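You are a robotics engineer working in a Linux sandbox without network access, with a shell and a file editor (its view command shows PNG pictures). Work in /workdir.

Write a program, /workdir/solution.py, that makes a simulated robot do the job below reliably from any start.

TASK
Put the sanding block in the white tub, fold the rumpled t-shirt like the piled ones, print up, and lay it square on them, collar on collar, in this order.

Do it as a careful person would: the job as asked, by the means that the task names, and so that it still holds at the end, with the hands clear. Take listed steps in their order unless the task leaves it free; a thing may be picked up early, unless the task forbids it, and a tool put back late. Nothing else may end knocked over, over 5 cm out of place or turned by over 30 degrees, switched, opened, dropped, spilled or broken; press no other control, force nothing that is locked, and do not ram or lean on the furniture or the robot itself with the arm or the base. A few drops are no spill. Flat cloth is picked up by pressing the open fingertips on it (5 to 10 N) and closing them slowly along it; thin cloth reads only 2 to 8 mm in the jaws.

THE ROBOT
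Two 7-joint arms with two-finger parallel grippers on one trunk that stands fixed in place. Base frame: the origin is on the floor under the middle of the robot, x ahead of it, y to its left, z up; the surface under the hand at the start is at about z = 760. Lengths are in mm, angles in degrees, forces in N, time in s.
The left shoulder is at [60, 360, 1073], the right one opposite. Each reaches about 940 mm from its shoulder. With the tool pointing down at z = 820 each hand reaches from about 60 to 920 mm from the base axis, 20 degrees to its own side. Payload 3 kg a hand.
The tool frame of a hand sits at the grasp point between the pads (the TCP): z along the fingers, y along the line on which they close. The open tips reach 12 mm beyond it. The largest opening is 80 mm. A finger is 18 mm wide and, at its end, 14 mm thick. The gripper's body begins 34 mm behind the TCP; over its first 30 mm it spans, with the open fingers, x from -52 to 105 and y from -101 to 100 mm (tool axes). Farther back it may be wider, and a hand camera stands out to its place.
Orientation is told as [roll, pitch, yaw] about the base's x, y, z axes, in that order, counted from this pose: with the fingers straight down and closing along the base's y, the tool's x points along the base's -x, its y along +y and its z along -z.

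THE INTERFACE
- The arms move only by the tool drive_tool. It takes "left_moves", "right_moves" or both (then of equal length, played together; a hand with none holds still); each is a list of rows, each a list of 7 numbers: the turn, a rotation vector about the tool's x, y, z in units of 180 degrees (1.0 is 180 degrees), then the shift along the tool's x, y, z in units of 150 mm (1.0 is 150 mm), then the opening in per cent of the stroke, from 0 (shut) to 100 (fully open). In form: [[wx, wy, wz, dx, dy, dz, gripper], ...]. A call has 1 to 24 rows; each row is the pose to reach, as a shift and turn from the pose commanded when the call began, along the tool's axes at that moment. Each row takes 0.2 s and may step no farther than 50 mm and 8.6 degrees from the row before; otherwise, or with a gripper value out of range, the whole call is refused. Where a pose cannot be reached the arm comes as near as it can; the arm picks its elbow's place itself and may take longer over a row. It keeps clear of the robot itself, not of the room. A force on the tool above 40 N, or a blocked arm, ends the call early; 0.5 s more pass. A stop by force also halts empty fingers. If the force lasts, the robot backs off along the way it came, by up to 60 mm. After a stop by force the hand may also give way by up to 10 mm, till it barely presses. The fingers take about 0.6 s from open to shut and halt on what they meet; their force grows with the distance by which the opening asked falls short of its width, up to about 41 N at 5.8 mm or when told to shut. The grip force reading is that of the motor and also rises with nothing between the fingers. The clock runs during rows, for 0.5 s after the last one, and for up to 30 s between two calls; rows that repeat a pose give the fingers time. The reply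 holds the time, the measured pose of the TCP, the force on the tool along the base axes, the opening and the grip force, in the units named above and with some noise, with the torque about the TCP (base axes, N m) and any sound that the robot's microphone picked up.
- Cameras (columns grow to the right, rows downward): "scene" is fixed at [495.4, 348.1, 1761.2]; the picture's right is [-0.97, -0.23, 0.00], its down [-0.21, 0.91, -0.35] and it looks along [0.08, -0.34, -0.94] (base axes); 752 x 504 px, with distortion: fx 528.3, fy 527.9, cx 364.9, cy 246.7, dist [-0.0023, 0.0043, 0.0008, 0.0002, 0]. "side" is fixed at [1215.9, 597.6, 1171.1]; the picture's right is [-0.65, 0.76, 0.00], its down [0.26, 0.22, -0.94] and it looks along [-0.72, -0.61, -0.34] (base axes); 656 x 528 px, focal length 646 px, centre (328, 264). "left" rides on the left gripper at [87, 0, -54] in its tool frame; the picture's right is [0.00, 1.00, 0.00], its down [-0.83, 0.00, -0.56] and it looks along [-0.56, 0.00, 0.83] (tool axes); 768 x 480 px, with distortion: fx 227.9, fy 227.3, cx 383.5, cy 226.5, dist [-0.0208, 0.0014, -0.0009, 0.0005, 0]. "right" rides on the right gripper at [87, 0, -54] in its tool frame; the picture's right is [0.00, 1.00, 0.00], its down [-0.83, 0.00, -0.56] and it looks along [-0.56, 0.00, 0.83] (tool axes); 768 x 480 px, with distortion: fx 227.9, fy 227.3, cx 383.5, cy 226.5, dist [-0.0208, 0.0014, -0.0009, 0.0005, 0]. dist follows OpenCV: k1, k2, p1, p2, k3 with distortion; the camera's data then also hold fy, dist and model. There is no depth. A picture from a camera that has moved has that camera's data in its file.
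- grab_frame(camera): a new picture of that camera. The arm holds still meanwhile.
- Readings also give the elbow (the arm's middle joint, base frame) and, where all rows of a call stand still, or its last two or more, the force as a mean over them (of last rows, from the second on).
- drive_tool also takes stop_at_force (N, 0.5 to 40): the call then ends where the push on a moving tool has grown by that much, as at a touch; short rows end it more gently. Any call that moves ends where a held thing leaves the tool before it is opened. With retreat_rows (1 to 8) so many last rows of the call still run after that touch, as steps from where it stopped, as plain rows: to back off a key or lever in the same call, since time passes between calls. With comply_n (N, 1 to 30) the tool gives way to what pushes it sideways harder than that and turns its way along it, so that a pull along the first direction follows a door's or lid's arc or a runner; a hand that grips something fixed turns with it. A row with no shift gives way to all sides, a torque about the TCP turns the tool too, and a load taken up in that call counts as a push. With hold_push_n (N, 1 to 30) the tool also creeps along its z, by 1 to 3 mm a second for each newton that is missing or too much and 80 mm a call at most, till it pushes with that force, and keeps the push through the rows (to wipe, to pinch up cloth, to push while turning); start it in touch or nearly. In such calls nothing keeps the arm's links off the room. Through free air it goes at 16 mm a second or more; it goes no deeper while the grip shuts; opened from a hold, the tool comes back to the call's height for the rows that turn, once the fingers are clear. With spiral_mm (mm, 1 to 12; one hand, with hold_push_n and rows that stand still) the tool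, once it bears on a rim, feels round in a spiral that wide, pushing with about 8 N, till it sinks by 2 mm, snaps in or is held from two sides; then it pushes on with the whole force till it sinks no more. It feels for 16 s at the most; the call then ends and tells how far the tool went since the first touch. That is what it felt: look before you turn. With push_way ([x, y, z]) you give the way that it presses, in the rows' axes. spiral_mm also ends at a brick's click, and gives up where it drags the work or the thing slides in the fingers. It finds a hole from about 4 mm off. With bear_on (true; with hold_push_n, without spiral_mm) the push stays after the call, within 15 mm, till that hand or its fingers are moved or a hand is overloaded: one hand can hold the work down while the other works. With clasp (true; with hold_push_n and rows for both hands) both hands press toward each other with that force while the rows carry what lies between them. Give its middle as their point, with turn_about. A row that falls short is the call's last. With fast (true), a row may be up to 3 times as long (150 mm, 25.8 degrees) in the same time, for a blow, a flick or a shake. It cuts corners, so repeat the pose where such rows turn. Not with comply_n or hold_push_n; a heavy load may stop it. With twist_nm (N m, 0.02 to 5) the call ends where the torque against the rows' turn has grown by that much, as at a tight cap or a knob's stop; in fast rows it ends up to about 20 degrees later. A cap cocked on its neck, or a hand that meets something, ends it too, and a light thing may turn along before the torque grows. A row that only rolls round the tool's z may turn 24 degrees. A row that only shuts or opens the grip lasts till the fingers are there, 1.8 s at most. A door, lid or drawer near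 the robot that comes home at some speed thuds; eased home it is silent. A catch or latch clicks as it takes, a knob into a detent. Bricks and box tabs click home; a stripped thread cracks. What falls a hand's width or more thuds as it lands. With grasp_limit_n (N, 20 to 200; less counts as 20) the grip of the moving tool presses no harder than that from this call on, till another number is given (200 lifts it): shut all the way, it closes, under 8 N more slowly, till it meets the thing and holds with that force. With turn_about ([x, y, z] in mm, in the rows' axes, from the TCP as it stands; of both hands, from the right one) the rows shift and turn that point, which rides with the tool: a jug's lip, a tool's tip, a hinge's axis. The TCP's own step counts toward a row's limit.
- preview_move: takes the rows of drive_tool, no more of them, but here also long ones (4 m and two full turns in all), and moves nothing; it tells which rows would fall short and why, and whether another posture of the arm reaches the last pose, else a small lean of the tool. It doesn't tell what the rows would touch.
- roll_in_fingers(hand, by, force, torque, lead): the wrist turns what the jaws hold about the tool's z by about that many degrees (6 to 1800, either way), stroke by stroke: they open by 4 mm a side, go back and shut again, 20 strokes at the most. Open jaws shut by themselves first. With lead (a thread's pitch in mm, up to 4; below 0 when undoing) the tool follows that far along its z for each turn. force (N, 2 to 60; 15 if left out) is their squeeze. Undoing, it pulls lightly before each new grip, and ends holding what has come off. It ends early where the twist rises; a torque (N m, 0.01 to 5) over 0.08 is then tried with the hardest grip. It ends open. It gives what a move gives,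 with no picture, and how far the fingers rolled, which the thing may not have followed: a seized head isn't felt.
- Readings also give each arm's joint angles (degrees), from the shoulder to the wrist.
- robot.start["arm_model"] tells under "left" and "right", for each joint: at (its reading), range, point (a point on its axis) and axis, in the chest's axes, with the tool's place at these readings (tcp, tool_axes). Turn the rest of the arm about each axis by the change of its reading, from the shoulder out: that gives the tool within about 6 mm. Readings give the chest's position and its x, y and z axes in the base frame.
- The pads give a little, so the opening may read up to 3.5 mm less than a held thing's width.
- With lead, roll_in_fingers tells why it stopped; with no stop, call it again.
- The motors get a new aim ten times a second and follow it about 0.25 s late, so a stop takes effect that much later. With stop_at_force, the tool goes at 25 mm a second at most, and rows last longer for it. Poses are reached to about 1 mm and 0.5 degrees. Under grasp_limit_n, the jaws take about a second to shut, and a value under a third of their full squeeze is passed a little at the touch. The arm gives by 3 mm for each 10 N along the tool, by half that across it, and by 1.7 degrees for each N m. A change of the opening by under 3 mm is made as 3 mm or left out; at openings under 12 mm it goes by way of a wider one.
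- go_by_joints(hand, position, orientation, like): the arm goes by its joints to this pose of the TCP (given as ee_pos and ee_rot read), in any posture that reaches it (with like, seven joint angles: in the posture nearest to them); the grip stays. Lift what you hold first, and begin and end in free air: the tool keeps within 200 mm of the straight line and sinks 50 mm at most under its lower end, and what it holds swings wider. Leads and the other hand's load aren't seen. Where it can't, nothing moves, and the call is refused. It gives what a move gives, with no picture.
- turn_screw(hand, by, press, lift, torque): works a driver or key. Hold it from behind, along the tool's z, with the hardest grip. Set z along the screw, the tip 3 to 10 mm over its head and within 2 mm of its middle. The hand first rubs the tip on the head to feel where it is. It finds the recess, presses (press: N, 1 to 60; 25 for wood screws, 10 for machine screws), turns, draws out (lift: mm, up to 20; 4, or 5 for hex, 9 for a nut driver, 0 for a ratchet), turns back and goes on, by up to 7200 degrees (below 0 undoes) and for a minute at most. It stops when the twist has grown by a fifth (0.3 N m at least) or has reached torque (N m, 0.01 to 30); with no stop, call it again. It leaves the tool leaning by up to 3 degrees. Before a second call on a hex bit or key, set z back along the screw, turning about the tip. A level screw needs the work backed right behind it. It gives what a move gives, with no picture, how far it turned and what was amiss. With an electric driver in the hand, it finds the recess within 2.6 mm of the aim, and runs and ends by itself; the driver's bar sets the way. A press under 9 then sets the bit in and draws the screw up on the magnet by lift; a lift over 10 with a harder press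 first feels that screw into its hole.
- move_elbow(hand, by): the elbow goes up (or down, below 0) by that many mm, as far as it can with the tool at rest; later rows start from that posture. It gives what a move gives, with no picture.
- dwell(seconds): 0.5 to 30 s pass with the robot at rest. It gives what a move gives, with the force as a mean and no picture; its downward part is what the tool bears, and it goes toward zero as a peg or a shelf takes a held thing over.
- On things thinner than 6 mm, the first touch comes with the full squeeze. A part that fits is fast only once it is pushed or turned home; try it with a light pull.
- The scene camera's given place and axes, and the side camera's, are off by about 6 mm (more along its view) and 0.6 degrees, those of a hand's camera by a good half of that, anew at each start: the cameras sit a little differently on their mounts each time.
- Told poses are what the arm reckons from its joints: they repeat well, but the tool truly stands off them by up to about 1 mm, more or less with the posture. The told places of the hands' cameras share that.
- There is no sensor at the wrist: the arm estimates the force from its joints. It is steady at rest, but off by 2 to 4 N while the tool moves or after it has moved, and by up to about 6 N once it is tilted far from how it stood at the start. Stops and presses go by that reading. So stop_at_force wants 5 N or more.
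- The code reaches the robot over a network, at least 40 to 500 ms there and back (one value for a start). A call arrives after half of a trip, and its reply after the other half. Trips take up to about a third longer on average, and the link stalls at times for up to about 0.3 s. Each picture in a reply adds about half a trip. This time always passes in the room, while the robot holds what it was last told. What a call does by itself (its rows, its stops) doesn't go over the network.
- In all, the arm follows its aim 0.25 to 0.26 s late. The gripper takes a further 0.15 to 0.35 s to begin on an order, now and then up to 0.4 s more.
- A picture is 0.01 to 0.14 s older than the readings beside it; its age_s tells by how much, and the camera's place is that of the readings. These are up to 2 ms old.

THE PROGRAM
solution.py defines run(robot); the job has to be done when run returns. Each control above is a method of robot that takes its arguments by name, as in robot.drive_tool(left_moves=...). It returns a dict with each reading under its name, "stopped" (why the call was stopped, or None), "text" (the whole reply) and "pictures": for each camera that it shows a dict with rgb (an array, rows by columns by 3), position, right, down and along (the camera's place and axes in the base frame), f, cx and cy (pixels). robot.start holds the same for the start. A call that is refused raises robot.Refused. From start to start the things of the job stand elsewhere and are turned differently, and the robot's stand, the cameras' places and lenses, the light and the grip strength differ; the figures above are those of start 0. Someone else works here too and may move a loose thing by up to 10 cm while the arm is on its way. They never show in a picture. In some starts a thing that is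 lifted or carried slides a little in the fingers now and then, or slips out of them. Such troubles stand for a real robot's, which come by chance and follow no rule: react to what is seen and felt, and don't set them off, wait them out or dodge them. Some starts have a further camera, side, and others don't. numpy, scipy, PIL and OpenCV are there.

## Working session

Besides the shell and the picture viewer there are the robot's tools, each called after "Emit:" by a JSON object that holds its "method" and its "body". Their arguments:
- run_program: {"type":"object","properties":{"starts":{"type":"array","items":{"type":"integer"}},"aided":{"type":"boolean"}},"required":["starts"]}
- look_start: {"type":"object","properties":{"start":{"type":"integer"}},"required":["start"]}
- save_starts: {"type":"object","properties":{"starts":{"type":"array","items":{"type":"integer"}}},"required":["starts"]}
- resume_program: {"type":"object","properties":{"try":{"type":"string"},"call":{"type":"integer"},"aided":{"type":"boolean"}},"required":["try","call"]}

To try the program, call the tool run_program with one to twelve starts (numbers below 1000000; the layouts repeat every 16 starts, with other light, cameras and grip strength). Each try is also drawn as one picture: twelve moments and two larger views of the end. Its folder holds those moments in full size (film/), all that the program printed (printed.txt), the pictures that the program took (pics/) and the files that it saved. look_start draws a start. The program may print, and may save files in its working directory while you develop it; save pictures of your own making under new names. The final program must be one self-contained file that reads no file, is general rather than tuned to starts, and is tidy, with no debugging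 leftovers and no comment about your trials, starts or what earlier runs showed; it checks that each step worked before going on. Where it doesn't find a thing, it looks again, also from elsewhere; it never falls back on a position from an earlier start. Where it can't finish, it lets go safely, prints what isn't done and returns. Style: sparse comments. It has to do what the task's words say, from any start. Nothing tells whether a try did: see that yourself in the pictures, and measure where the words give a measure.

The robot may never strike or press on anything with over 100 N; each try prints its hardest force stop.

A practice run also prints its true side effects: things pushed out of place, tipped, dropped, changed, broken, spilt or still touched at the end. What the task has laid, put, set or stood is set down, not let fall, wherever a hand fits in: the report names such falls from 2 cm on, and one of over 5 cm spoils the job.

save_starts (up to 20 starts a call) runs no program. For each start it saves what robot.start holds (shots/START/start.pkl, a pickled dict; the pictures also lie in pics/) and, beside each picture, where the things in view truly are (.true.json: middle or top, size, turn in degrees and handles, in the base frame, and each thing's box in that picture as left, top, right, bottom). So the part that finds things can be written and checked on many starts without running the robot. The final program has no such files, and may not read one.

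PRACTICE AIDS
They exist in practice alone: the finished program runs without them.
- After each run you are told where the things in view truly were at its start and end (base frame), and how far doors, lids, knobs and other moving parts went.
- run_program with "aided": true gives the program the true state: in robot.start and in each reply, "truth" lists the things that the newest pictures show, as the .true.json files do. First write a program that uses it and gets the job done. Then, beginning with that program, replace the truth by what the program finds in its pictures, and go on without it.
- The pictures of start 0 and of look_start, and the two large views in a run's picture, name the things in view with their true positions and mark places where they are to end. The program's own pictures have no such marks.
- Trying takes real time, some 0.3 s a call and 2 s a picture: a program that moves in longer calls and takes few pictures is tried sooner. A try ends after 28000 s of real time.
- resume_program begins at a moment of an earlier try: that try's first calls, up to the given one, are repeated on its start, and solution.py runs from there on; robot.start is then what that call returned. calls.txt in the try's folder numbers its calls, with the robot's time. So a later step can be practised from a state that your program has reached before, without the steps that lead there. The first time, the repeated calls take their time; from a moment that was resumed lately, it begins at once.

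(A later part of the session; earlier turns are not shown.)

```bash
cd /workdir; ls; wc -l src/*.py tools/*.py solution.py; cat src/a_base.py src/c_plan.py
```

```text
__pycache__
dev
pics
runs
shots
solution.py
src
start0
tools
view
   176 src/a_base.py
   322 src/b_vis.py
   146 src/c_plan.py
   392 src/d_job.py
    19 tools/dev.py
    12 tools/run_full.py
    17 tools/sheet.py
    24 tools/show.py
    12 tools/show2.py
    27 tools/t.py
    61 tools/u.py
  1067 solution.py
  2275 total
"""Put the sanding block in the tub, then fold the t-shirt and lay it on the pile.

Lengths are in mm and angles in degrees, in the base frame. The state of a hand is
[x, y, z, yaw, lean about x, lean about y, opening].
"""
import itertools

import cv2
import numpy as np
from scipy.spatial.transform import Rotation

HANDS = ("left", "right")
SIDE = {"left": 1, "right": -1}
SHOULDER = {h: np.array([60.0, 360.0 * SIDE[h], 1073.0]) for h in HANDS}
DOWN = np.diag([-1.0, 1.0, -1.0])

TABLE = 760.0
TIP = TABLE + 12  # height of the TCP when the fingertips touch the table
CRUISE = TABLE + 150

BLOCK = (85.0, 55.0, 29.0)
TUB = (300.0, 230.0, 80.0)
PILE = (205.0, 178.0, 51.0)


class Trouble(Exception):
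    """A step did not go as planned; it may be tried again."""


def unit(v):
    return np.asarray(v, float) / max(np.linalg.norm(v), 1e-9)


def way(angle):
    return np.array([np.cos(np.radians(angle)), np.sin(np.radians(angle))])


def angle_of(v):
    return float(np.degrees(np.arctan2(v[1], v[0])))


def across(v):
    return np.array([-v[1], v[0]])


def wrap(angle, period=360.0):
    return (angle + period / 2) % period - period / 2


def gap(a, b):
    return float(np.linalg.norm(np.subtract(a, b)))


def state(xy, z, yaw, opening, lean=(0.0, 0.0)):
    return np.array([xy[0], xy[1], z, yaw, lean[0], lean[1], opening], float)


def changed(s, xy=None, z=None, opening=None, up=0.0):
    s = s.copy()
    s[:2] = s[:2] if xy is None else xy
    s[2] = (s[2] if z is None else z) + up
    s[6] = s[6] if opening is None else opening
    return s


def leaning(direction, degrees):
    """The lean that swings the fingertips toward a horizontal direction."""
    return -across(unit(direction[:2])) * degrees


def axes(s):
    lean, yaw = (cv2.Rodrigues(np.radians(turn))[0] for turn in ([s[4], s[5], 0.0], [0.0, 0.0, s[3]]))
    return lean @ yaw @ DOWN


def rectangle(centre, yaw, length, width):
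    u = way(yaw)
    signs = ((1, 1), (-1, 1), (-1, -1), (1, -1))
    return np.array([centre + a * length / 2 * u + b * width / 2 * across(u) for a, b in signs])


class Frame:
    """Places on a shirt: u runs from the origin against the heading, v across it to the left."""

    def __init__(self, origin, heading):
        self.origin, self.heading = origin, heading
        self.u, self.v = -way(heading), across(way(heading))

    def at(self, u, v):
        return self.origin + u * self.u + v * self.v

    def of(self, points):
        return (points - self.origin) @ self.u, (points - self.origin) @ self.v


def arch(a, b, rise, n=10):
    """States that lead from a to b over an arch."""
    return [changed(a + (b - a) * (1 - np.cos(t)) / 2, up=rise * np.sin(t), opening=0)
            for t in np.linspace(0, np.pi, n + 1)[1:]]


def cut(start, legs, step):
    """Cuts legs, each {hand: state}, into rows that are short enough."""
    now = {h: start[h] for leg in legs for h in leg}
    rows = []
    for leg in legs:
        goal = {**now, **leg}
        n = 1
        for h in now:
            d = goal[h] - now[h]
            n = max(n, int(np.ceil(max(np.linalg.norm(d[:3]) / step, np.linalg.norm(d[3:6]) / 7.5))))
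        for k in range(1, n + 1):
            rows.append({h: changed(now[h] + (goal[h] - now[h]) * k / n, opening=goal[h][6]) for h in now})
        now = goal
    return rows


class Arms:
    """Drives the hands through lists of states and keeps the latest readings."""

    def __init__(self, robot):
        self.robot = robot
        self.last = robot.start
        self.at = {h: state((0, 0), 0, 0, self.width(h)) for h in HANDS}
        self.tint = {}
        self.take(robot.start)

    def take(self, reply):
        self.last = reply
        for h in HANDS:
            turn = Rotation.from_euler("xyz", reply[h + "_ee_rot"], degrees=True)
            up = turn.apply([0.0, 0.0, 1.0])
            lean = across(unit(up[:2])) * np.degrees(np.arccos(np.clip(up[2], -1, 1)))
            rest = Rotation.from_rotvec([*lean, 0.0], degrees=True).inv() * turn
            old = self.at[h]
            yaw = old[3] + wrap(angle_of(rest.apply([1.0, 0.0, 0.0])) - old[3])
            self.at[h] = np.array([*reply[h + "_ee_pos"], yaw, *lean, old[6]])

    def width(self, h):
        return self.last[h + "_width"]

    def force(self, h):
        return np.array(self.last[h + "_contact_force"])

    def go(self, *legs, step=45.0, **options):
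        """Returns why the robot stopped early, or None."""
        rows = cut(self.at, legs, step)
        for first in range(0, len(rows), 20):
            part = rows[first:first + 20]
            moves = {}
            for h in part[0]:
                p, frame = self.at[h][:3], axes(self.at[h])
                moves[h + "_moves"] = [
                    [*(Rotation.from_matrix(frame.T @ axes(r[h])).as_rotvec() / np.pi).tolist(),
                     *(frame.T @ (r[h][:3] - p) / 150).tolist(), float(np.clip(r[h][6] / 0.8, 0, 100))]
                    for r in part]
            reply = self.robot.drive_tool(**moves, **options)
            self.at.update(part[-1])
            self.take(reply)
            if reply["stopped"]:
                return reply["stopped"]
            if "hold_push_n" not in options and any(gap(self.at[h][:3], s[:3]) > 20 for h, s in part[-1].items()):
                print("SHORT", [s.round().tolist() for s in part[-1].values()], reply["text"][:600])  #DEV
                return "a hand fell short of its goal"
        return None

    def move(self, *legs, **options):
        stopped = self.go(*legs, **options)
        if stopped:
            raise Trouble(f"a move was stopped: {stopped}")

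    def look(self, h):
        picture = self.robot.grab_frame(camera=h)["pictures"][h]
        view = View(picture, self.at[h], self.width(h), self.tint.get(h))
        self.tint[h] = view.tint
        return view


# Planning. The robot keeps clear only of its own arms, so every path is checked here.

GRIPPER = (((-33, 33), (-102, 102), (-130, -34)),  # body
           ((-53, 108), (-30, 30), (-100, -34)),  # camera and plug
           ((-55, 55), (-55, 55), (-300, -130)))  # wrist


def skin(box, spacing=22):
    ticks = [np.linspace(lo, hi, 2 + int((hi - lo) / spacing)) for lo, hi in box]
    points = np.array(list(itertools.product(*ticks)))
    return points[(points[:, :, None] == np.array(box)).any((1, 2))]


SKIN = np.vstack([skin(box) for box in GRIPPER])


def distance_to_box(points, box):
    low, high = np.array(box, float).T
    out = np.maximum(low - points, points - high)
    return (np.linalg.norm(np.maximum(out, 0), axis=1) + np.minimum(out.max(1), 0)).min()


def between_hands(a, b):
    if gap(a[:2], b[:2]) > 330:
        return 100.0
    points = (a[:3] + SKIN @ axes(a).T - b[:3]) @ axes(b)
    return min(distance_to_box(points, box) for box in GRIPPER)


def stretch(h, s):
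    """How far the arm's wrist is from its shoulder."""
    z = axes(s)[:, 2]
    wrist = s[:3] - 207 * z - SHOULDER[h]
    return gap(wrist, 88 * unit(wrist - (wrist @ z) * z))


def twist(h, s):
    """How far the hand is turned outward from the line of its arm."""
    return SIDE[h] * (s[3] - angle_of(s[:3] - 207 * axes(s)[:, 2] - SHOULDER[h]))


def reaching(h, s, level=False):
    """The nearest state in reach, or None; with level the yaw stays and both tips stay at one height."""
    out = unit(s[:2] - SHOULDER[h][:2]) * (1 if stretch(h, s) > 450 else -1)
    if level:
        out = way(s[3]) * np.sign(way(s[3]) @ out)
    for degrees in range(0, 50, 2):
        leant = s.copy()
        leant[4:6] += leaning(out, degrees)
        if 222 < stretch(h, leant) < 704:
            excess = twist(h, leant) - np.clip(twist(h, leant), -192, 104)
            leant[3] -= SIDE[h] * excess
            return None if level and excess else leant
    return None


def eased(start, legs, step):
    """The legs as short steps, each brought into reach; None if that cannot be done."""
    rows = [{h: reaching(h, s) for h, s in row.items()} for row in cut(start, legs, step)]
    return None if any(s is None for row in rows for s in row.values()) else rows


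def yaws(h, wanted, slack=0, step=15):
    """Yaws that the wrist may take, with how far each is from closing the wanted way."""
    turns = [wrap(wanted, 180) + half + d for half in (-360, -180, 0, 180, 360) for d in range(-slack, slack + 1, step)]
    return [(yaw, abs(wrap(yaw - wanted, 180))) for yaw in turns if -250 < SIDE[h] * yaw < 130]


class Room:
    """Where the table, the tub and the pile are."""

    def __init__(self, table, tub, pile):
        self.near, self.right, self.back = table
        self.tub, self.pile = tub, pile

    def solids(self, hollow):
        x, y = TUB[0] / 2, TUB[1] / 2
        high = (0, TABLE + TUB[2])
        walls = [((-x, x), (-y, -y + 6), high), ((-x, x), (y - 6, y), high), ((-x, -x + 6), (-y, y), high), ((x - 6, x), (-y, y), high)]
        yield from ((*self.tub, box) for box in (walls if hollow else [((-x, x), (-y, y), high)]))
        yield *self.pile, ((-110, 115), (-98, 98), (0, TABLE + PILE[2]))
        yield np.zeros(2), 0, ((self.back - 45, 2000), (-2000, self.right + 510), (0, TABLE + 255))
        yield np.zeros(2), 0, ((-1000, 2000), (-2000, self.right - 25), (0, 3000))

    def clearance(self, s, hollow=False):
        points = s[:3] + SKIN @ axes(s).T
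        least = points[:, 2].min() - TABLE
        for centre, yaw, box in self.solids(hollow):
            flat = (points[:, :2] - centre) @ np.array([way(yaw), across(way(yaw))]).T
            least = min(least, distance_to_box(np.column_stack([flat, points[:, 2]]), box))
        return least

    def risk(self, legs, hollow=False):
        """Zero for a path with room to spare, infinite for one that cannot be taken."""
        rows = eased(legs[0], legs, 45)
        if rows is None:
            return np.inf
        least = 100.0
        for row in rows:
            least = min(least, between_hands(*row.values()) if len(row) == 2 else self.clearance(*row.values(), hollow))
            if least < 4:
                return np.inf
        return 3 * max(0.0, 20 - least)

    def pinches(self, h, wish, onward):
        """Safe (cost, path) pairs for one hand, each starting with a pinch."""
        xy, closing, slack, opening, dip = wish
        options = []
        for yaw, off in yaws(h, closing - 90, slack):
            for extra in (0, 12, -12):
                s = reaching(h, state(xy, TIP, yaw, opening, leaning(way(yaw), extra) + dip), level=True)
                if s is not None:
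                    options.append((off / 3 + abs(yaw) / 30 + np.linalg.norm(s[4:6]), s))
        found = []
        for cost, s in sorted(options, key=lambda o: o[0]):
            path = [s] + onward(h, s)
            cost += self.risk([{h: s}])
            cost += self.risk([{h: t} for t in path]) if cost < np.inf else 0
            if cost < np.inf:
                found.append((cost, path))
            if len(found) == 10:
                break
        return found

    def plan(self, wishes, onward):
        """Legs for both hands. A wish is (place, closing direction, its slack, opening, lean)."""
        pairs = itertools.product(*(self.pinches(h, wishes[h], onward) for h in HANDS))
        best, lowest = None, np.inf
        for left, right in sorted(pairs, key=lambda p: p[0][0] + p[1][0]):
            if left[0] + right[0] >= lowest:
                break
            legs = [dict(zip(HANDS, states)) for states in zip(left[1], right[1])]
            cost = left[0] + right[0] + self.risk(legs[:1]) / 2
            cost += self.risk(legs) / 2 if cost < lowest else 0
            if cost < lowest:
                best, lowest = legs, cost
        if best is None:
            raise Trouble("the hands cannot get there together")
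        return best

    def top(self):
        """The part of the table on which the shirt can lie, with a margin over the edge."""
        x, y = GRID[..., 0], GRID[..., 1]
        return (x > self.near - 90) & (x < self.back + 20) & (y > self.right - 20) & (y < self.pile[0][1] + 200)
```

```bash
cd /workdir; cat src/d_job.py; cat tools/run_full.py tools/dev.py tools/mk.sh
```

```text
LEVEL = np.zeros(2)


class Job:
    def __init__(self, robot):
        self.arms = Arms(robot)
        self.room = None

    def note(self, *words):  #DEV
        a = self.arms  #DEV
        show = lambda w: np.round(w).astype(int).tolist() if isinstance(w, (float, np.ndarray)) else [show(x) for x in w] if isinstance(w, (tuple, list)) else w  #DEV
        print("[%.0f]" % a.last["time"], *[show(w) for w in words], flush=True)  #DEV

    def status(self, tag):  #DEV
        a = self.arms  #DEV
        self.note(tag, *["%s%s w%.1f" % (h[0], str(np.round(a.at[h][:6]).astype(int).tolist()).replace(" ", ""), a.width(h)) for h in HANDS if a.at[h][6] < 79])  #DEV

    # Moving about

    def follow(self, *legs, step=45.0):
        rows = eased(self.arms.at, legs, step)
        if rows is None:
            raise Trouble("a path leads out of reach")
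        self.arms.move(*rows)

    def travel(self, goals):
        """Takes empty hands to their goals over everything on the table; a hand without a goal stands back."""
        parked = {h: state((300, 380 * SIDE[h]), TABLE + 320, 0, 80) for h in HANDS}
        goals, now = {**parked, **goals}, self.arms.at
        if all(np.abs(goals[h] - now[h]).max() < 5 for h in HANDS):
            return
        lift = {h: changed(now[h], z=max(now[h][2], CRUISE)) for h in HANDS}
        over = {h: changed(goals[h], z=max(goals[h][2], CRUISE)) for h in HANDS}
        wide = [{h: changed(s, xy=s[:2] + [0, 70 * SIDE[h]]) for h, s in at.items()} for at in (lift, over)]
        ends = min(between_hands(*lift.values()), between_hands(*over.values()), 25) - 1
        for route in ([], wide[:1], wide[1:], wide, [wide[0], parked, wide[1]]):
            rows = eased(lift, route + [over], 40)
            if rows and min(between_hands(*row.values()) for row in rows) > ends:
                break
        self.follow(*[lift] * any(now[h][2] < CRUISE - 5 for h in HANDS), *route, over, goals)

    def overhead(self, xy, height=360, h=None):
        """A view of a place from above."""
        h = h or ("left" if xy[1] > 60 else "right")
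        for tilt in (20, 12, 4, -4):
            s = state((xy[0] + 40 - 7 * (20 - tilt), xy[1]), TABLE + height, 0, 80, leaning((-1, 0), tilt))
            if stretch(h, s) < 700:
                break
        self.travel({h: s})
        return self.arms.look(h)

    def survey(self):
        table = tub = pile = None
        for x, y, height, tilt in ((480, 215, 520, 17), (600, 260, 400, 10), (430, 180, 580, 17), (520, 300, 330, 0)):
            self.follow({h: state((x, y * SIDE[h]), TABLE + height, 0, 80, leaning((-1, 0), tilt)) for h in HANDS})
            views = {h: self.arms.look(h) for h in HANDS}
            table = table or find_table(views["right"])
            if table:
                region = (GRID[..., 0] > table[0]) & (GRID[..., 0] < table[2] + 100) & (GRID[..., 1] > table[1] + 450)
                for view in views.values():
                    tub, pile = tub or find_tub(view, region), pile or find_pile(view, region)
                self.note("survey", table, tub, pile)  #DEV
                if tub and pile:
                    self.room = Room(table, tub, pile)
                    return views["right"]
        raise Trouble("the table, the tub and the pile were not all found")

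    def holds(self, h):
        return self.arms.at[h][6] == 0 and self.arms.width(h) > 0.6

    def let_go(self, brush=LEVEL, opening=22):
        """Opens the shut hands and lifts them, first brushing the pinched edge flat."""
        at = {h: changed(s, opening=opening) for h, s in self.arms.at.items() if s[6] < opening}
        if at:
            self.arms.go(at)
            self.follow({h: changed(s, xy=s[:2] + brush, up=5) for h, s in at.items()},
                        {h: changed(s, xy=s[:2] + 1.5 * brush, up=50) for h, s in at.items()}, step=16)

    def free_hands(self):
        """Sets down what the hands still hold after a mishap."""
        self.let_go()

    # The sanding block

    def block_path(self, h, block, spots):
        """Pick and place states that keep the block level, for the best of the (place, yaw, height) spots."""
        centre, yaw, size = block
        z = TABLE + size[2] - 11

        def cost(s):
            near = reaching(h, s, level=True)
            return np.inf if near is None or gap(near, s) > 0 else self.room.risk([{h: changed(s, up=100)}, {h: s}], hollow=True)

        options = []
        for tilt, (grip_yaw, _) in itertools.product(range(-18, 19, 6), yaws(h, yaw)):
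            pick = state(centre, z, grip_yaw, min(80, size[1] + 25), leaning(way(grip_yaw), tilt))
            base = cost(pick) + abs(tilt)
            for rank, (xy, spot_yaw, rise) in enumerate(spots if base < np.inf else []):
                place = state(xy, z + rise, spot_yaw, 0, leaning(way(spot_yaw), tilt))
                options.append((base + cost(place) + rank + abs(grip_yaw - spot_yaw) / 30, pick, place))
        best = min(options, key=lambda o: o[0], default=(np.inf,))
        return best[1:] if best[0] < np.inf else None

    def tub_spots(self):
        centre, yaw = self.room.tub
        yaw = wrap(yaw + 90, 180)
        return [(centre + way(yaw) * d, yaw, 4) for d in (24, 16, 8)]

    def relay_spots(self, view):
        """Free places where the right hand can leave the block for the left."""
        taken = morph(view.cloth(TABLE + 5), cv2.MORPH_DILATE, 150)
        room = self.room
        places = [np.array([x, y]) for x in np.arange(room.near + 100, room.back - 80, 40) for y in np.arange(-260, 60, 40)]
        places = [p for p in places if not sample(taken, p[None])[0] and room.clearance(state(p, TIP, -30, 80)) > 30]
        places.sort(key=lambda p: gap(p, SHOULDER["left"][:2]))
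        return [(p, angle_of(p - SHOULDER["left"][:2]), 0) for p in places[:4]]

    def grip_block(self, h, block, spots):
        """Picks the block up; returns the state in which to set it down."""
        arms = self.arms
        for _ in range(4):
            path = self.block_path(h, block, spots)
            if path is None:
                raise Trouble("the block is out of reach")
            self.travel({h: changed(path[0], up=75)})
            seen = find_block(arms.look(h), self.room.top())
            self.note("block", block[:2], "close", seen and seen[:2])  #DEV
            if seen is None:
                raise Trouble("the block is no longer where it was")
            moved, block = gap(seen[0], block[0]) > 12 or abs(wrap(seen[1] - block[1], 180)) > 12, seen
            if not moved:
                break
        path = self.block_path(h, block, spots)
        if moved or path is None:
            raise Trouble("the block does not stay in reach")
        pick, place = path
        if abs(pick[3] - arms.at[h][3]) > 30:
            self.travel({h: changed(pick, up=75)})
        arms.move({h: changed(pick, up=40)}, {h: pick}, step=15)
        arms.go({h: changed(pick, opening=0)})
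        self.status("block gripped")  #DEV
        if abs(arms.width(h) - block[2][1] + 2) > 6:
            arms.go({h: changed(arms.at[h], opening=80)})
            raise Trouble("the fingers did not close on the block")
        self.follow({h: changed(pick, z=CRUISE + 10, opening=0)}, step=30)
        return place

    def over_tub(self, h, place):
        """Checks from above where the tub is; returns the state that sets the held block into it."""
        room = self.room
        for back, height in ((50, 250), (110, 330)):
            self.follow({h: changed(place, xy=room.tub[0] - [back, 0], z=TABLE + height)}, step=35)
            tub = find_tub(self.arms.look(h), np.linalg.norm(GRID - room.tub[0], axis=2) < 330)
            self.note("tub close", tub)  #DEV
            if tub:
                room.tub = tub
                break
        tilt = -place[4:6] @ across(way(place[3]))
        options = [reaching(h, state(xy, place[2], yaw, 0, leaning(way(yaw), tilt))) for xy, yaw, _ in self.tub_spots()]
        return max((s for s in options if s is not None), key=lambda s: room.clearance(s, hollow=True), default=place)

    def set_block(self, h, place):
        """Lowers the held block till it touches, and lets go only if that is at the right height."""
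        arms = self.arms
        self.follow({h: changed(place, z=CRUISE + 10)}, {h: changed(place, up=30)}, step=25)
        stopped = arms.go({h: changed(place, up=-8)}, stop_at_force=6)
        self.status("block down %s" % (stopped or "")[:30])  #DEV
        if arms.at[h][2] > place[2] + 14:
            raise Trouble("the block met something on the way down")
        arms.go({h: changed(arms.at[h], opening=min(80, arms.width(h) + 18))})
        self.follow({h: changed(arms.at[h], z=CRUISE)}, step=30)

    def put_block(self, view):
        room = self.room
        for attempt in range(8):
            block = find_block(view, room.top() | filled(rectangle(*room.tub, *TUB[:2])))
            if block is None:
                view = self.overhead((room.near + 250, room.right + 300 * (1 + attempt % 3)), 420)
                continue
            offset = (block[0] - room.tub[0]) @ np.array([way(room.tub[1]), across(way(room.tub[1]))]).T
            if (np.abs(offset) < np.array(TUB[:2]) / 2 - 20).all():
                return
            try:
                if self.block_path("left", block, self.tub_spots()):
                    place = self.grip_block("left", block, self.tub_spots())
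                    self.set_block("left", self.over_tub("left", place))
                    view = self.overhead(room.tub[0] - [110, 0], h="left")
                else:
                    self.set_block("right", self.grip_block("right", block, self.relay_spots(view)))
                    view = self.arms.look("right")
            except Trouble as trouble:
                print("block:", trouble)
                self.free_hands()
                view = self.overhead(block[0], 420)
        raise Trouble("the sanding block is not in the tub")

    # Laying the shirt out

    def shirt(self, near=None):
        """An overhead view with the whole shirt in it, and its outline."""
        room = self.room
        middle = np.array([room.near + 220, room.right + 420])
        for xy, height in ((middle if near is None else near, 360), (middle, 480), (middle + [60, 200], 480), (middle - [0, 150], 480)):
            view = self.overhead(xy, height)
            pile = view.shadow(rectangle(*room.pile, PILE[0] + 36, PILE[1] + 30), TABLE + 9, TABLE + PILE[2], TABLE + 5)
            outline = find_shirt(view, room.top() & ~filled(pile))
            if outline is not None:
                return view, outline
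        raise Trouble("the shirt is not in sight")

    def pinch(self, goals, outline=None):
        """Pinches the cloth at the goals, after a close look that it still lies as the outline says."""
        arms = self.arms
        self.travel({h: changed(s, up=70) for h, s in goals.items()})
        for h, s in goals.items():
            view = arms.look(h)
            cloth, seen = view.cloth(TABLE + 8), view.plane(TABLE + 8)[3]
            radius = np.linalg.norm(GRID - s[:2], axis=2)
            wrong = ~cloth[seen & (radius < 8)] if outline is None else (cloth != inside(outline))[seen & (radius < 45)]
            print("%s off %.2f" % (h[0], wrong.mean()), end=" ")  #DEV
            if wrong.size and wrong.mean() > (0.7 if outline is None else 0.27):
                raise Trouble("the shirt has moved")
        arms.move({h: changed(s, up=8) for h, s in goals.items()}, step=25)
        still = {h: arms.at[h] for h in goals}
        arms.go(still, still, still, {h: changed(s, opening=0) for h, s in still.items()}, hold_push_n=7)
        self.status("pinched")  #DEV
        if not all(self.holds(h) for h in goals):
            raise Trouble("a pinch took no cloth")

    def spread_by_tips(self, outline):
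        """Lifts the heap by its two farthest tips, pulls them apart and drags it down flat."""
        arms, room = self.arms, self.room
        tips = dict(zip(HANDS, sorted(farthest_pair(outline), key=lambda p: -p[1])))
        grips = {h: grip_point(outline, tips[h], 17) for h in HANDS}

        def held(h, x, z, span):
            return state((room.near + x, room.right + 410 + SIDE[h] * span / 2), TABLE + z, 0, 0)

        span = max(gap(*tips.values()), 290)
        legs = room.plan({h: (xy, angle_of(out), 90, 42, LEVEL) for h, (xy, out) in grips.items()},
                         lambda h, s: [changed(s, up=120, opening=0), held(h, 200, 440, span)])
        self.pinch(legs[0])
        self.follow(*legs[1:], step=35)
        stopped = arms.go({h: held(h, 200, 440, 560) for h in HANDS}, stop_at_force=7)
        span = gap(arms.at["left"][:2], arms.at["right"][:2]) - 20
        self.status("taut %.0f %s" % (span + 20, (stopped or "")[30:60]))  #DEV
        if not all(self.holds(h) for h in HANDS):
            raise Trouble("the shirt slipped from a hand")
        path = ((200, 440), (400, 340), (420, 300), (390, 250), (120, 30))
        self.follow(*[{h: held(h, x, z, span) for h in HANDS} for x, z in path], step=35)
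        self.let_go()

    def hang_by_hem(self, outline, hem):
        """Lifts the shirt by the corners of its hem and drags it down flat, collar toward the robot."""
        room, frame = self.room, hem_frame(hem)
        points = {h: frame.at(15, SIDE[h] * (gap(*hem) / 2 - 12)) for h in HANDS}
        span = np.clip(gap(*points.values()), 262, 282)
        y = min(room.tub[0][1] - TUB[0] / 2 - 255, room.pile[0][1] - 385)
        x = np.clip(780, room.near + 395, room.near + 420)

        def onward(h, s):
            turn = s[3] - wrap(frame.heading)
            path = ((280, 480), (370, 470), (370, 430), (335, 370), (80, 70), (0, 20))
            return [changed(s, up=40, opening=0), changed(s, xy=s[:2] + 60 * frame.u, up=190, opening=0)] + [
                state((x - back, y + SIDE[h] * span / 2), TABLE + z, turn, 0) for back, z in path]

        legs = room.plan({h: (points[h], frame.heading + 90, 90, 30, LEVEL) for h in HANDS}, onward)
        self.pinch(legs[0], outline)
        self.follow(*legs[1:], step=30)
        self.let_go()

    def lay_out(self, near=None):
        """Spreads the shirt out face down; returns its frame and outline."""
        for _ in range(8):
            view, outline = self.shirt(near)
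            near = None
            hem = find_hem(view, outline)
            frame = hem and lies_flat(outline, hem)
            self.note("lay_out", hem, frame and frame.heading)  #DEV
            try:
                if frame:
                    return frame, outline
                if hem:
                    self.hang_by_hem(outline, hem)
                else:
                    self.spread_by_tips(outline)
            except Trouble as trouble:
                print("spreading:", trouble)
                self.free_hands()
        raise Trouble("the shirt could not be spread out")

    # Folding

    def fold(self, wishes, ends, rise, brush, outline):
        """Pinches the cloth and takes it over an arch to the ends, each (place, height)."""
        def onward(h, s):
            xy, z = ends[h]
            return arch(s, state(xy, TABLE + z, s[3], 0), rise * gap(xy, s[:2]))

        legs = self.room.plan(wishes, onward)
        self.pinch(legs[0], outline)
        self.follow(*legs[1:], step=24)
        self.status("folded")  #DEV
        self.let_go(brush)

    def fold_side(self, frame, outline, side):
        """Folds one side onto the back: its own hand takes the hem, the other one the sleeve."""
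        u, v = frame.of(outline)
        corner = np.array([25, edge_of(outline, frame, side, 25, 25)[0] - 10])
        score = side * v + 0.55 * u
        sleeve = np.array([u, side * v])[:, score > score.max() - 3].mean(1) - [8, 11]
        own, other = HANDS[::side]
        wishes = {own: (frame.at(corner[0], side * corner[1]), frame.heading + 90, 30, 26, LEVEL),
                  other: (frame.at(sleeve[0], side * sleeve[1]), frame.heading + 90, 90, 28, LEVEL)}
        ends = {own: (frame.at(corner[0], side * (2 * 102 - corner[1])), 22),
                other: (frame.at(sleeve[0], side * (2 * 114 - sleeve[1])), 32)}
        self.fold(wishes, ends, 0.42, -20 * side * frame.v, outline)

    def fold_hem(self, frame, outline):
        """Folds the lower half of the strip onto the upper one."""
        u, v = frame.of(outline)
        wishes, ends = {}, {}
        for h in HANDS:
            out = SIDE[h] * (edge_of(outline, frame, SIDE[h], 20, 20)[0] - 20)
            edge = u[np.abs(v - out) < 8].min()
            wishes[h] = (frame.at(edge + 12, out), frame.heading, 45, 36, leaning(frame.u, 4))
            ends[h] = (frame.at(u.max() - 38 - edge, out), 55)
        self.fold(wishes, ends, 0.42, 8 * frame.u, outline)

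    def pat(self, spots, floor, heading, opening):
        """Presses the cloth flat with the fingertips."""
        paths = []
        for h, turn in itertools.product(HANDS, (0, 90, -90)):
            states = [reaching(h, state(xy, floor + 12, heading + turn, opening), level=True) for xy in spots]
            if all(s is not None for s in states):
                paths.append((max(np.linalg.norm(s[4:6]) for s in states) + abs(turn) / 10, h, states))
        if paths:
            _, h, states = min(paths, key=lambda p: p[0])
            self.travel({h: changed(states[0], up=70)})
            stopped = self.arms.go(*[{h: changed(s, up=up)} for s in states for up in (36, 36, 0, 0, 36)], step=48)
            self.status("patted %s" % stopped)  #DEV
            self.follow({h: changed(self.arms.at[h], up=40)})

    def fold_shirt(self, frame, outline):
        for side in (-1, 1):
            self.fold_side(frame, outline, side)
            _, outline = self.shirt()
            self.note("edge", edge_of(outline, frame, side, 20, 400), frame.of(find_neck(outline, frame)))  #DEV
        self.pat([frame.at(u, 0) for u in (360, 325, 290, 255)], TABLE + 8, frame.heading, 72)
        self.fold_hem(frame, outline)

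    # Stacking

    def stack(self, frame):
        """Lifts the folded shirt by its closed end and drags it down onto the pile."""
        room, arms = self.room, self.arms
        view = self.overhead(room.pile[0], 340, "left")
        room.pile = find_pile(view, np.linalg.norm(GRID - room.pile[0], axis=2) < 260) or room.pile
        self.note("pile", room.pile)  #DEV
        view, _ = self.shirt(frame.at(260, 0))
        outline = find_shirt(view, room.top() & (GRID[..., 1] < room.pile[0][1] - 130), TABLE + 25)
        u, v = frame.of(outline)
        middle = (v[u < u.min() + 90].min() + v[u < u.min() + 90].max()) / 2
        end = np.median(u[(np.abs(v - middle) < 40) & (u < u.min() + 40)])
        self.note("packet", end, u.max(), v.min(), v.max(), middle)  #DEV
        pile = Frame(room.pile[0] - way(room.pile[1]) * PILE[0] / 2, room.pile[1])
        top = TABLE + PILE[2]
        options = []
        for h, lean in itertools.product(HANDS, (30, 20, 10, 0)):
            grip = reaching(h, state(frame.at(end + 18, middle), TIP + 4, frame.heading - 90 * SIDE[h], 48), level=True)
            if grip is not None:
                path = [changed(grip, xy=frame.at(end + d, middle), z=TABLE + z, opening=0) for d, z in ((28, 80), (68, 170), (98, 250), (98, 330))]
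                path += [state(pile.at(-d, 0), top + z, pile.heading - 90 * SIDE[h], 0, leaning(-pile.u, lean * k))
                         for d, z, k in ((245, 280, 0.5), (245, 200, 0.5), (155, 175, 0.5), (68, 108, 0.7), (20, 30, 1))]
                rows = eased({h: grip}, [{h: s} for s in path], 30)
                if rows:
                    skew = max(abs(row[h][4:6] @ way(pile.heading)) for row in rows)
                    options.append((skew + 3 * gap(rows[-1][h], path[-1]) - lean / 3, h, grip, rows))
        if not options:
            raise Trouble("the pile is out of reach")
        _, h, grip, rows = min(options, key=lambda o: o[0])
        self.pinch({h: grip})
        arms.move(*rows)
        self.status("laid")  #DEV
        last = changed(arms.at[h], opening=36)
        arms.go({h: last})
        self.follow({h: changed(last, xy=last[:2] + 22 * pile.u, up=14)}, {h: changed(last, xy=last[:2] + 30 * pile.u, up=70)}, step=15)
        self.overhead(room.pile[0], 340, "left")  #DEV
        self.pat([pile.at(-d, v * (-1) ** k) for k, d in enumerate((18, 58, 98, 138)) for v in (44, -44)], top + 10, pile.heading, 30)
        self.overhead(room.pile[0], 340, "left")


def run(robot):
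    job = Job(robot)
    view = job.survey()
    job.put_block(view)
    room = job.room
    found = blobs(view.cloth(TABLE + 20) & room.top() & (GRID[..., 1] < room.pile[0][1] - 110), 10000)
    frame, outline = job.lay_out(found[0].mean(0) if found else None)
    job.fold_shirt(frame, outline)
    job.stack(frame)
    side(robot); tshirt(job)


def dev_job(robot, n):
    LAY={0:((901,-226),(816,253,-90),(519,337,-92)),1:((851,-176),(741,289,-89),(466,380,-90)),2:((751,-176),(663,292,-92),(369,390,-89)),
    5:((751,-276),(650,198,-88),(369,226,-87)),9:((851,-276),(758,199,-89),(473,224,-88)),13:((951,-176),(845,305,-90),(567,382,-87)),15:((751,-176),(646,295,-87),(364,362,-91))}
    d,t,p=LAY[n%16]
    job=Job(robot)
    job.room=Room((d[0]-548,d[1]-342,d[0]),(np.array(t[:2],float),t[2]),(np.array(p[:2],float)-[11,3],p[2]+90))
    for h in HANDS:
        if job.arms.width(h)<12: job.arms.at[h][6]=0
    return job

def side(robot):
    try: robot.grab_frame(camera="side")
    except Exception: pass

def tshirt(job):
    for t in job.arms.last.get("truth",[]):
        if t["name"]=="yellow t-shirt": print("TRUE", str({k:np.round(v).astype(int).tolist() for k,v in t.items() if k in("corners","top_z","neck")}).replace(" ",""))
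#!/bin/bash
cd /workdir; cat src/[a-y]_*.py tools/dev.py - > solution.py; python3 -m py_compile solution.py
```

```bash
cd /workdir; cat src/b_vis.py
```

```text
# Seeing. Pictures are mapped onto horizontal planes, in a grid whose rows run along x.

CELL = 2.0
ORIGIN = np.array([100.0, -760.0])
GRID = ORIGIN + CELL * np.indices((500, 720)).transpose(1, 2, 0)


def to_mm(pixels):
    return ORIGIN + CELL * np.asarray(pixels, float).reshape(-1, 2)[:, ::-1]


def to_pixels(points):
    return ((np.asarray(points, float) - ORIGIN) / CELL)[..., ::-1]


def sample(layer, points):
    uv = to_pixels(np.reshape(points, (-1, 1, 2))).astype(np.float32)
    values = cv2.remap(layer.astype(np.float32), uv[..., 0], uv[..., 1], cv2.INTER_LINEAR)
    return values.reshape(np.shape(points)[:-1])


def filled(points):
    mask = np.zeros(GRID.shape[:2], np.uint8)
    hull = cv2.convexHull(np.round(to_pixels(points) * 16).astype(np.int32))
    return cv2.fillConvexPoly(mask, hull, 1, cv2.LINE_8, 4) > 0


def morph(mask, operation, diameter):
    n = 2 * int(diameter / CELL / 2) + 1
    return cv2.morphologyEx(mask.astype(np.uint8), operation, cv2.getStructuringElement(cv2.MORPH_ELLIPSE, (n, n))) > 0


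def blobs(mask, least):
    """Outlines of the patches of at least that area, largest first."""
    found = cv2.findContours(mask.astype(np.uint8), cv2.RETR_EXTERNAL, cv2.CHAIN_APPROX_NONE)[0]
    return sorted((o for o in map(to_mm, found) if area(o) >= least), key=area, reverse=True)


def area(outline):
    return cv2.contourArea(outline.astype(np.float32))


def inside(outline):
    mask = np.zeros(GRID.shape[:2], np.uint8)
    return cv2.fillPoly(mask, [np.round(to_pixels(outline)).astype(np.int32)], 1) > 0


def bounding(outline):
    """Centre, yaw of the long side, length and width of the smallest rectangle."""
    centre, (a, b), yaw = cv2.minAreaRect(outline.astype(np.float32))
    return np.array(centre), yaw + 90 * (b > a), max(a, b), min(a, b)


def corners_of(box):
    return np.array(list(itertools.product(*box)), float)


class View:
    """A picture of a hand camera, with its colours measured against the tablecloth."""

    def __init__(self, picture, hand, opening, tint=None):
        self.picture = picture
        self.eye = np.asarray(picture["position"], float)
        rgb = cv2.GaussianBlur(picture["rgb"].astype(np.float32), (0, 0), 0.6) + 6
        seen = np.ones(rgb.shape[:2], np.uint8)
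        own = [((-55, 36), (-104, 104), (-45, -32))]
        for side in (1, -1):
            own.append(((-13, 13), side * (opening / 2 + np.array([-3, 22])), (-15, 15)))
            own.append(((-16, 18), side * (opening / 2 + np.array([2, 42])), (-40, -12)))
        for box in own:
            uv = self.project(hand[:3] + corners_of(box) @ axes(hand).T, bent=False)
            cv2.fillConvexPoly(seen, cv2.convexHull(uv.astype(np.int32)), 0)
        red, yellow = np.log(rgb[..., 0] / rgb[..., 1]), np.log(rgb[..., 1] / rgb[..., 2])
        self.image = np.dstack([red, yellow, rgb[..., :2].max(-1), seen])
        self.planes = {}
        red, yellow, light, seen = self.plane(TABLE)
        pale = seen & (np.abs(yellow) < 0.3) & (np.abs(red) < 0.3) & (GRID[..., 1] > -450) & (GRID[..., 0] < 750)
        pale &= (light > 0.6 * np.percentile(light[pale], 95)) & (light < 252)
        self.tint = tint or (np.median(red[pale]), np.median(yellow[pale]))
        self.image = (self.image - [*self.tint, 0, 0]) / [1, 1, np.median(light[pale]), 1]
        self.planes = {}

    def project(self, points, bent=True):
        c = self.picture
        d = points - self.eye
        depth = np.maximum(d @ c["along"], 1.0)
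        x, y = d @ c["right"] / depth, d @ c["down"] / depth
        if bent:
            k1, k2, p1, p2, k3 = c.get("dist", np.zeros(5))
            r2 = np.minimum(x * x + y * y, 5.0)
            k = 1 + r2 * (k1 + r2 * (k2 + r2 * k3))
            x, y = x * k + 2 * p1 * x * y + p2 * (r2 + 2 * x * x), y * k + p1 * (r2 + 2 * y * y) + 2 * p2 * x * y
        return np.stack([c["cx"] + c["f"] * x, c["cy"] + c.get("fy", c["f"]) * y], -1)

    def plane(self, z):
        """Redness, yellowness, brightness and visibility of the plane at height z."""
        if z not in self.planes:
            uv = self.project(np.dstack([GRID, np.full(GRID.shape[:2], z)])).clip(-1e4, 1e4).astype(np.float32)
            top = cv2.remap(self.image.astype(np.float32), uv[..., 0], uv[..., 1], cv2.INTER_LINEAR)
            self.planes[z] = top[..., 0], top[..., 1], top[..., 2], top[..., 3] > 0.99
        return self.planes[z]

    def cloth(self, z):
        red, yellow, light, seen = self.plane(z)
        plain = seen & (yellow > 0.4) & (yellow > 1.5 * red) & (light > 0.2)
        printed = (yellow > 0.25) | (red > 0.25)
        return plain | printed & morph(plain, cv2.MORPH_CLOSE, 50)

    def berries(self, z):
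        red, yellow, light, seen = self.plane(z)
        return seen & (red > 0.36) & (red > 0.75 * yellow) & (light > 0.4)

    def shadow(self, outline, z_low, z_high, z):
        """Where an upright prism appears on the plane at height z."""
        return np.vstack([self.eye[:2] + (outline - self.eye[:2]) * (self.eye[2] - z) / (self.eye[2] - h)
                          for h in (z_low, z_high)])

    def fit_box(self, mask, known, size, centre, yaw, taper=0.0):
        """Fits a box that stands on the table to a mask at the height of its top."""
        top = TABLE + size[2]
        gain = np.where(mask, 1, -1) * known

        def covered(q):
            foot = rectangle(q[:2], q[2], size[0] - taper, size[1] - taper)
            return filled(np.vstack([rectangle(q[:2], q[2], *size[:2]), self.shadow(foot, TABLE, TABLE, top)]))

        best = np.array([*centre, yaw])
        score = gain[covered(best)].sum()
        for step in (16, 8, 4, 2, 1):
            better = True
            while better:
                better = False
                for move in np.vstack([np.eye(3), -np.eye(3)]) * [1, 1, 100 / size[0]] * step:
                    new = gain[covered(best + move)].sum()
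                    if new > score:
                        best, score, better = best + move, new, True
        model = covered(best) & known
        match = (model & mask).sum() / max((model | mask & known).sum(), 1)
        return best[:2], best[2], match * min(1.0, known[covered(best)].mean() / 0.6)


def find_table(view):
    """The table's near edge, its right end and the front of what stands at its back."""
    _, _, light, seen = view.plane(TABLE)
    light = np.ma.array(light, mask=~seen)
    x, y = GRID[:, 0, 0], GRID[0, :, 1]

    def rise(profile, places):
        jump = (profile[8:] - profile[:-8]).filled(0)
        k = np.convolve(jump, np.hanning(7), "same").argmax()
        return places[k + 4] if jump[k] > 0.12 else None

    near = rise(np.ma.median(light[x < 560][:, np.abs(y) < 350], axis=1), x)
    if near is None:
        return None
    right = rise(np.ma.median(light[(x > near + 20) & (x < near + 280)][:, y < -350], axis=0), y)
    if right is None:
        return None
    dark = morph(light.filled(1) < 0.42, cv2.MORPH_OPEN, 6) & (GRID[..., 0] > near + 350)
    dark = dark[:, (y > right + 100) & (y < right + 600)]
    if dark.any(0).sum() < 20:
        return None
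    return near, right, np.percentile(x[dark.argmax(0)][dark.any(0)], 25)


def find_tub(view, region):
    """Centre and yaw of the tub, which is whiter than the tablecloth."""
    red, yellow, light, seen = view.plane(TABLE + TUB[2])
    known = seen & (red < 0.3) & (yellow < 0.4)
    fits = []
    for level in (0.075, 0.055, 0.1):
        white = known & region & (cv2.GaussianBlur(red, (0, 0), 2) > level) & (yellow < 0.2) & (light > 0.35)
        white = morph(morph(morph(white, cv2.MORPH_OPEN, 14), cv2.MORPH_CLOSE, 14), cv2.MORPH_OPEN, 50)
        for outline in blobs(white, 25000)[:4]:
            centre, yaw, length, _ = bounding(outline)
            if length < 480:
                fits += [view.fit_box(inside(outline), known, TUB, centre, yaw + turn, 30) for turn in (0, 90)]
        if any(f[2] > 0.92 for f in fits):
            break
    best = max(fits, key=lambda f: f[2], default=None)
    if best: print("tubfit %.2f" % best[2], end=" ")  #DEV
    return best[:2] if best and best[2] > 0.82 else None


def find_pile(view, region):
    """Centre of the pile and the direction of its collars."""
    z = TABLE + PILE[2]
    fits = []
    for outline in blobs(morph(view.cloth(z) & region, cv2.MORPH_OPEN, 14), 25000):
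        berries = view.berries(z) & inside(outline)
        centre, yaw, length, width = bounding(outline)
        if berries.sum() * CELL ** 2 > 300 and area(outline) > 0.8 * length * width:
            fit = max((view.fit_box(inside(outline), view.plane(z)[3], PILE, centre, yaw + turn, 16) for turn in (0, 90)),
                      key=lambda f: f[2])
            away = (fit[0] - GRID[berries].mean(0)) @ way(fit[1])
            fits.append((fit[0], wrap(fit[1] + 180 * (away < 0)), fit[2]))
    best = max(fits, key=lambda f: f[2], default=None)
    return best[:2] if best and best[2] > 0.85 else None


def find_block(view, region):
    """Centre, yaw and size of the block as it lies, flat or on its side."""
    fits = []
    for size in (BLOCK, (BLOCK[0], BLOCK[2], BLOCK[1])):
        red, yellow, light, seen = view.plane(TABLE + size[2])
        red, yellow = cv2.GaussianBlur(red, (0, 0), 1), cv2.GaussianBlur(yellow, (0, 0), 1)
        cork = seen & (red > 0.15) & (yellow > 0.13) & (yellow < 1.7 * red) & (light > 0.15)
        for outline in blobs(morph(cork, cv2.MORPH_OPEN, 12), 1500):
            centre, yaw, length, _ = bounding(outline)
            if length < 150 and region[inside(outline)].mean() > 0.5 and np.median(red[inside(outline)]) > 0.23:
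                fit = max((view.fit_box(inside(outline), seen, size, centre, yaw + turn) for turn in (0, 90)),
                          key=lambda f: f[2])
                fits.append((fit[0], fit[1], size, fit[2] - 0.08 * (size != BLOCK)))
    best = max(fits, key=lambda f: f[3], default=None)
    return best[:3] if best and best[3] > 0.68 else None


def find_shirt(view, region, z=TABLE + 5):
    """Outline of the shirt, or None unless all of it is in view."""
    found = blobs(morph(view.cloth(z) & region, cv2.MORPH_OPEN, 4), 12000)
    if not found or sample(~view.plane(z)[3], found[0]).mean() > 0.01:
        return None
    return found[0]


def farthest_pair(outline):
    hull = cv2.convexHull(outline.astype(np.float32))[:, 0].astype(float)
    spans = np.linalg.norm(hull[:, None] - hull, axis=2)
    return hull[list(np.unravel_index(spans.argmax(), spans.shape))]


def grip_point(outline, tip, depth):
    """A point that far inside the cloth from a tip, and the direction in which the tip points."""
    near = GRID[inside(outline) & (np.linalg.norm(GRID - tip, axis=2) < 2 * depth + 6)]
    out = unit(tip - near.mean(0))
    return tip - depth * out, out


def fit_line(points):
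    vx, vy, x, y = cv2.fitLine(points.astype(np.float32), cv2.DIST_HUBER, 0, 0.01, 0.01)[:, 0].astype(float)
    return np.array([x, y]), np.array([vx, vy])


def crossing(a, b):
    (p, u), (q, v) = a, b
    return p + u * ((q - p) @ across(v)) / (u @ across(v))


def even(outline, spacing=3.0):
    """The outline at even steps, counter-clockwise."""
    ring = np.vstack([outline, outline[:1]])
    if cv2.contourArea(outline.astype(np.float32), True) < 0:
        ring = ring[::-1]
    run = np.r_[0, np.cumsum(np.linalg.norm(np.diff(ring, axis=0), axis=1))]
    at = np.arange(0, run[-1], spacing)
    return np.stack([np.interp(at, run, ring[:, k]) for k in (0, 1)], 1)


def find_hem(view, outline):
    """The corners of the hem: the ends of a straight, stitched edge with square ends."""
    ring = even(outline)
    n = len(ring)
    light = np.log(view.plane(TABLE + 5)[2] + 0.05)
    before, after = ring - np.roll(ring, 10, 0), np.roll(ring, -10, 0) - ring
    bend = wrap(np.degrees(np.arctan2(after[:, 1], after[:, 0]) - np.arctan2(before[:, 1], before[:, 0])))
    peaks = [i for i in range(n) if bend[i] > 30 and bend[i] >= bend[np.arange(i - 6, i + 7) % n].max()]
    best = None
    for i, j in itertools.permutations(peaks, 2):
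        a, b = ring[i], ring[j]
        count = (j - i) % n
        if not 225 < gap(a, b) < 335 or count * 3 > 1.3 * gap(a, b):
            continue
        edge = ring[(i + np.arange(count)) % n]
        inward = across(unit(b - a))
        bow = np.abs((edge - a) @ inward).max()
        slant = [abs(wrap(angle_of(ring[k % n] - c) - angle_of(inward))) for k, c in ((i - 28, a), (j + 28, b))]
        profile = np.array([np.median(sample(light, edge[6:-6] + inward * d)) for d in range(5, 28, 2)])
        stitch = np.median(profile) - profile[1:7].min()
        cost = bow / 12 + sum(slant) / 35 + abs(gap(a, b) - 303) / 35 - min(stitch, 0.1) / 0.05
        if best is None or cost < best[0]:
            best = cost, a, b
    if best: print("hemcost %.1f" % best[0], end=" ")  #DEV
    return best[1:] if best and best[0] < 3.0 else None


def hem_frame(hem):
    return Frame((hem[0] + hem[1]) / 2, angle_of(hem[1] - hem[0]) - 90)


def find_neck(outline, frame):
    """The point midway between the tips of the collar."""
    u, v = frame.of(outline)
    middle = np.median(v[u > u.max() - 30])
    tips = []
    for side in (1, -1):
        half = (side * (v - middle) > 12) & (side * (v - middle) < 85)
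        if not half.any():
            return frame.at(u.max(), middle)
        tips.append(outline[half & (u > u[half].max() - 2.5)].mean(0))
    return np.mean(tips, 0)


def edge_of(outline, frame, side, first, last):
    """How far out the cloth reaches on one side, at steps of 20 along the frame."""
    u, v = frame.of(outline)
    return np.array([(side * v[np.abs(u - at) < 10]).max(initial=-1000) for at in np.arange(first, last + 1, 20)])


def lies_flat(outline, hem):
    """The frame through the middles of hem and neck, if the shirt lies spread out."""
    frame = hem_frame(hem)
    neck = find_neck(outline, frame)
    square, frame = frame.heading, Frame(frame.origin, angle_of(frame.origin - neck))
    body = np.array([edge_of(outline, frame, side, 30, 210) for side in (1, -1)])
    shoulders = np.array([edge_of(outline, frame, side, 290, 350) for side in (1, -1)])
    print("flat? len %.0f skew %.0f body %.0f..%.0f sh %.0f" % (gap(neck, frame.origin), wrap(square - frame.heading), body.min(), body.max(), shoulders.min()), end=" ")  #DEV
    if 408 < gap(neck, frame.origin) < 455 and abs(wrap(square - frame.heading)) < 5:
        if 136 < body.min() and body.max() < 176 and shoulders.min() > 135:
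            return frame
    return None
```

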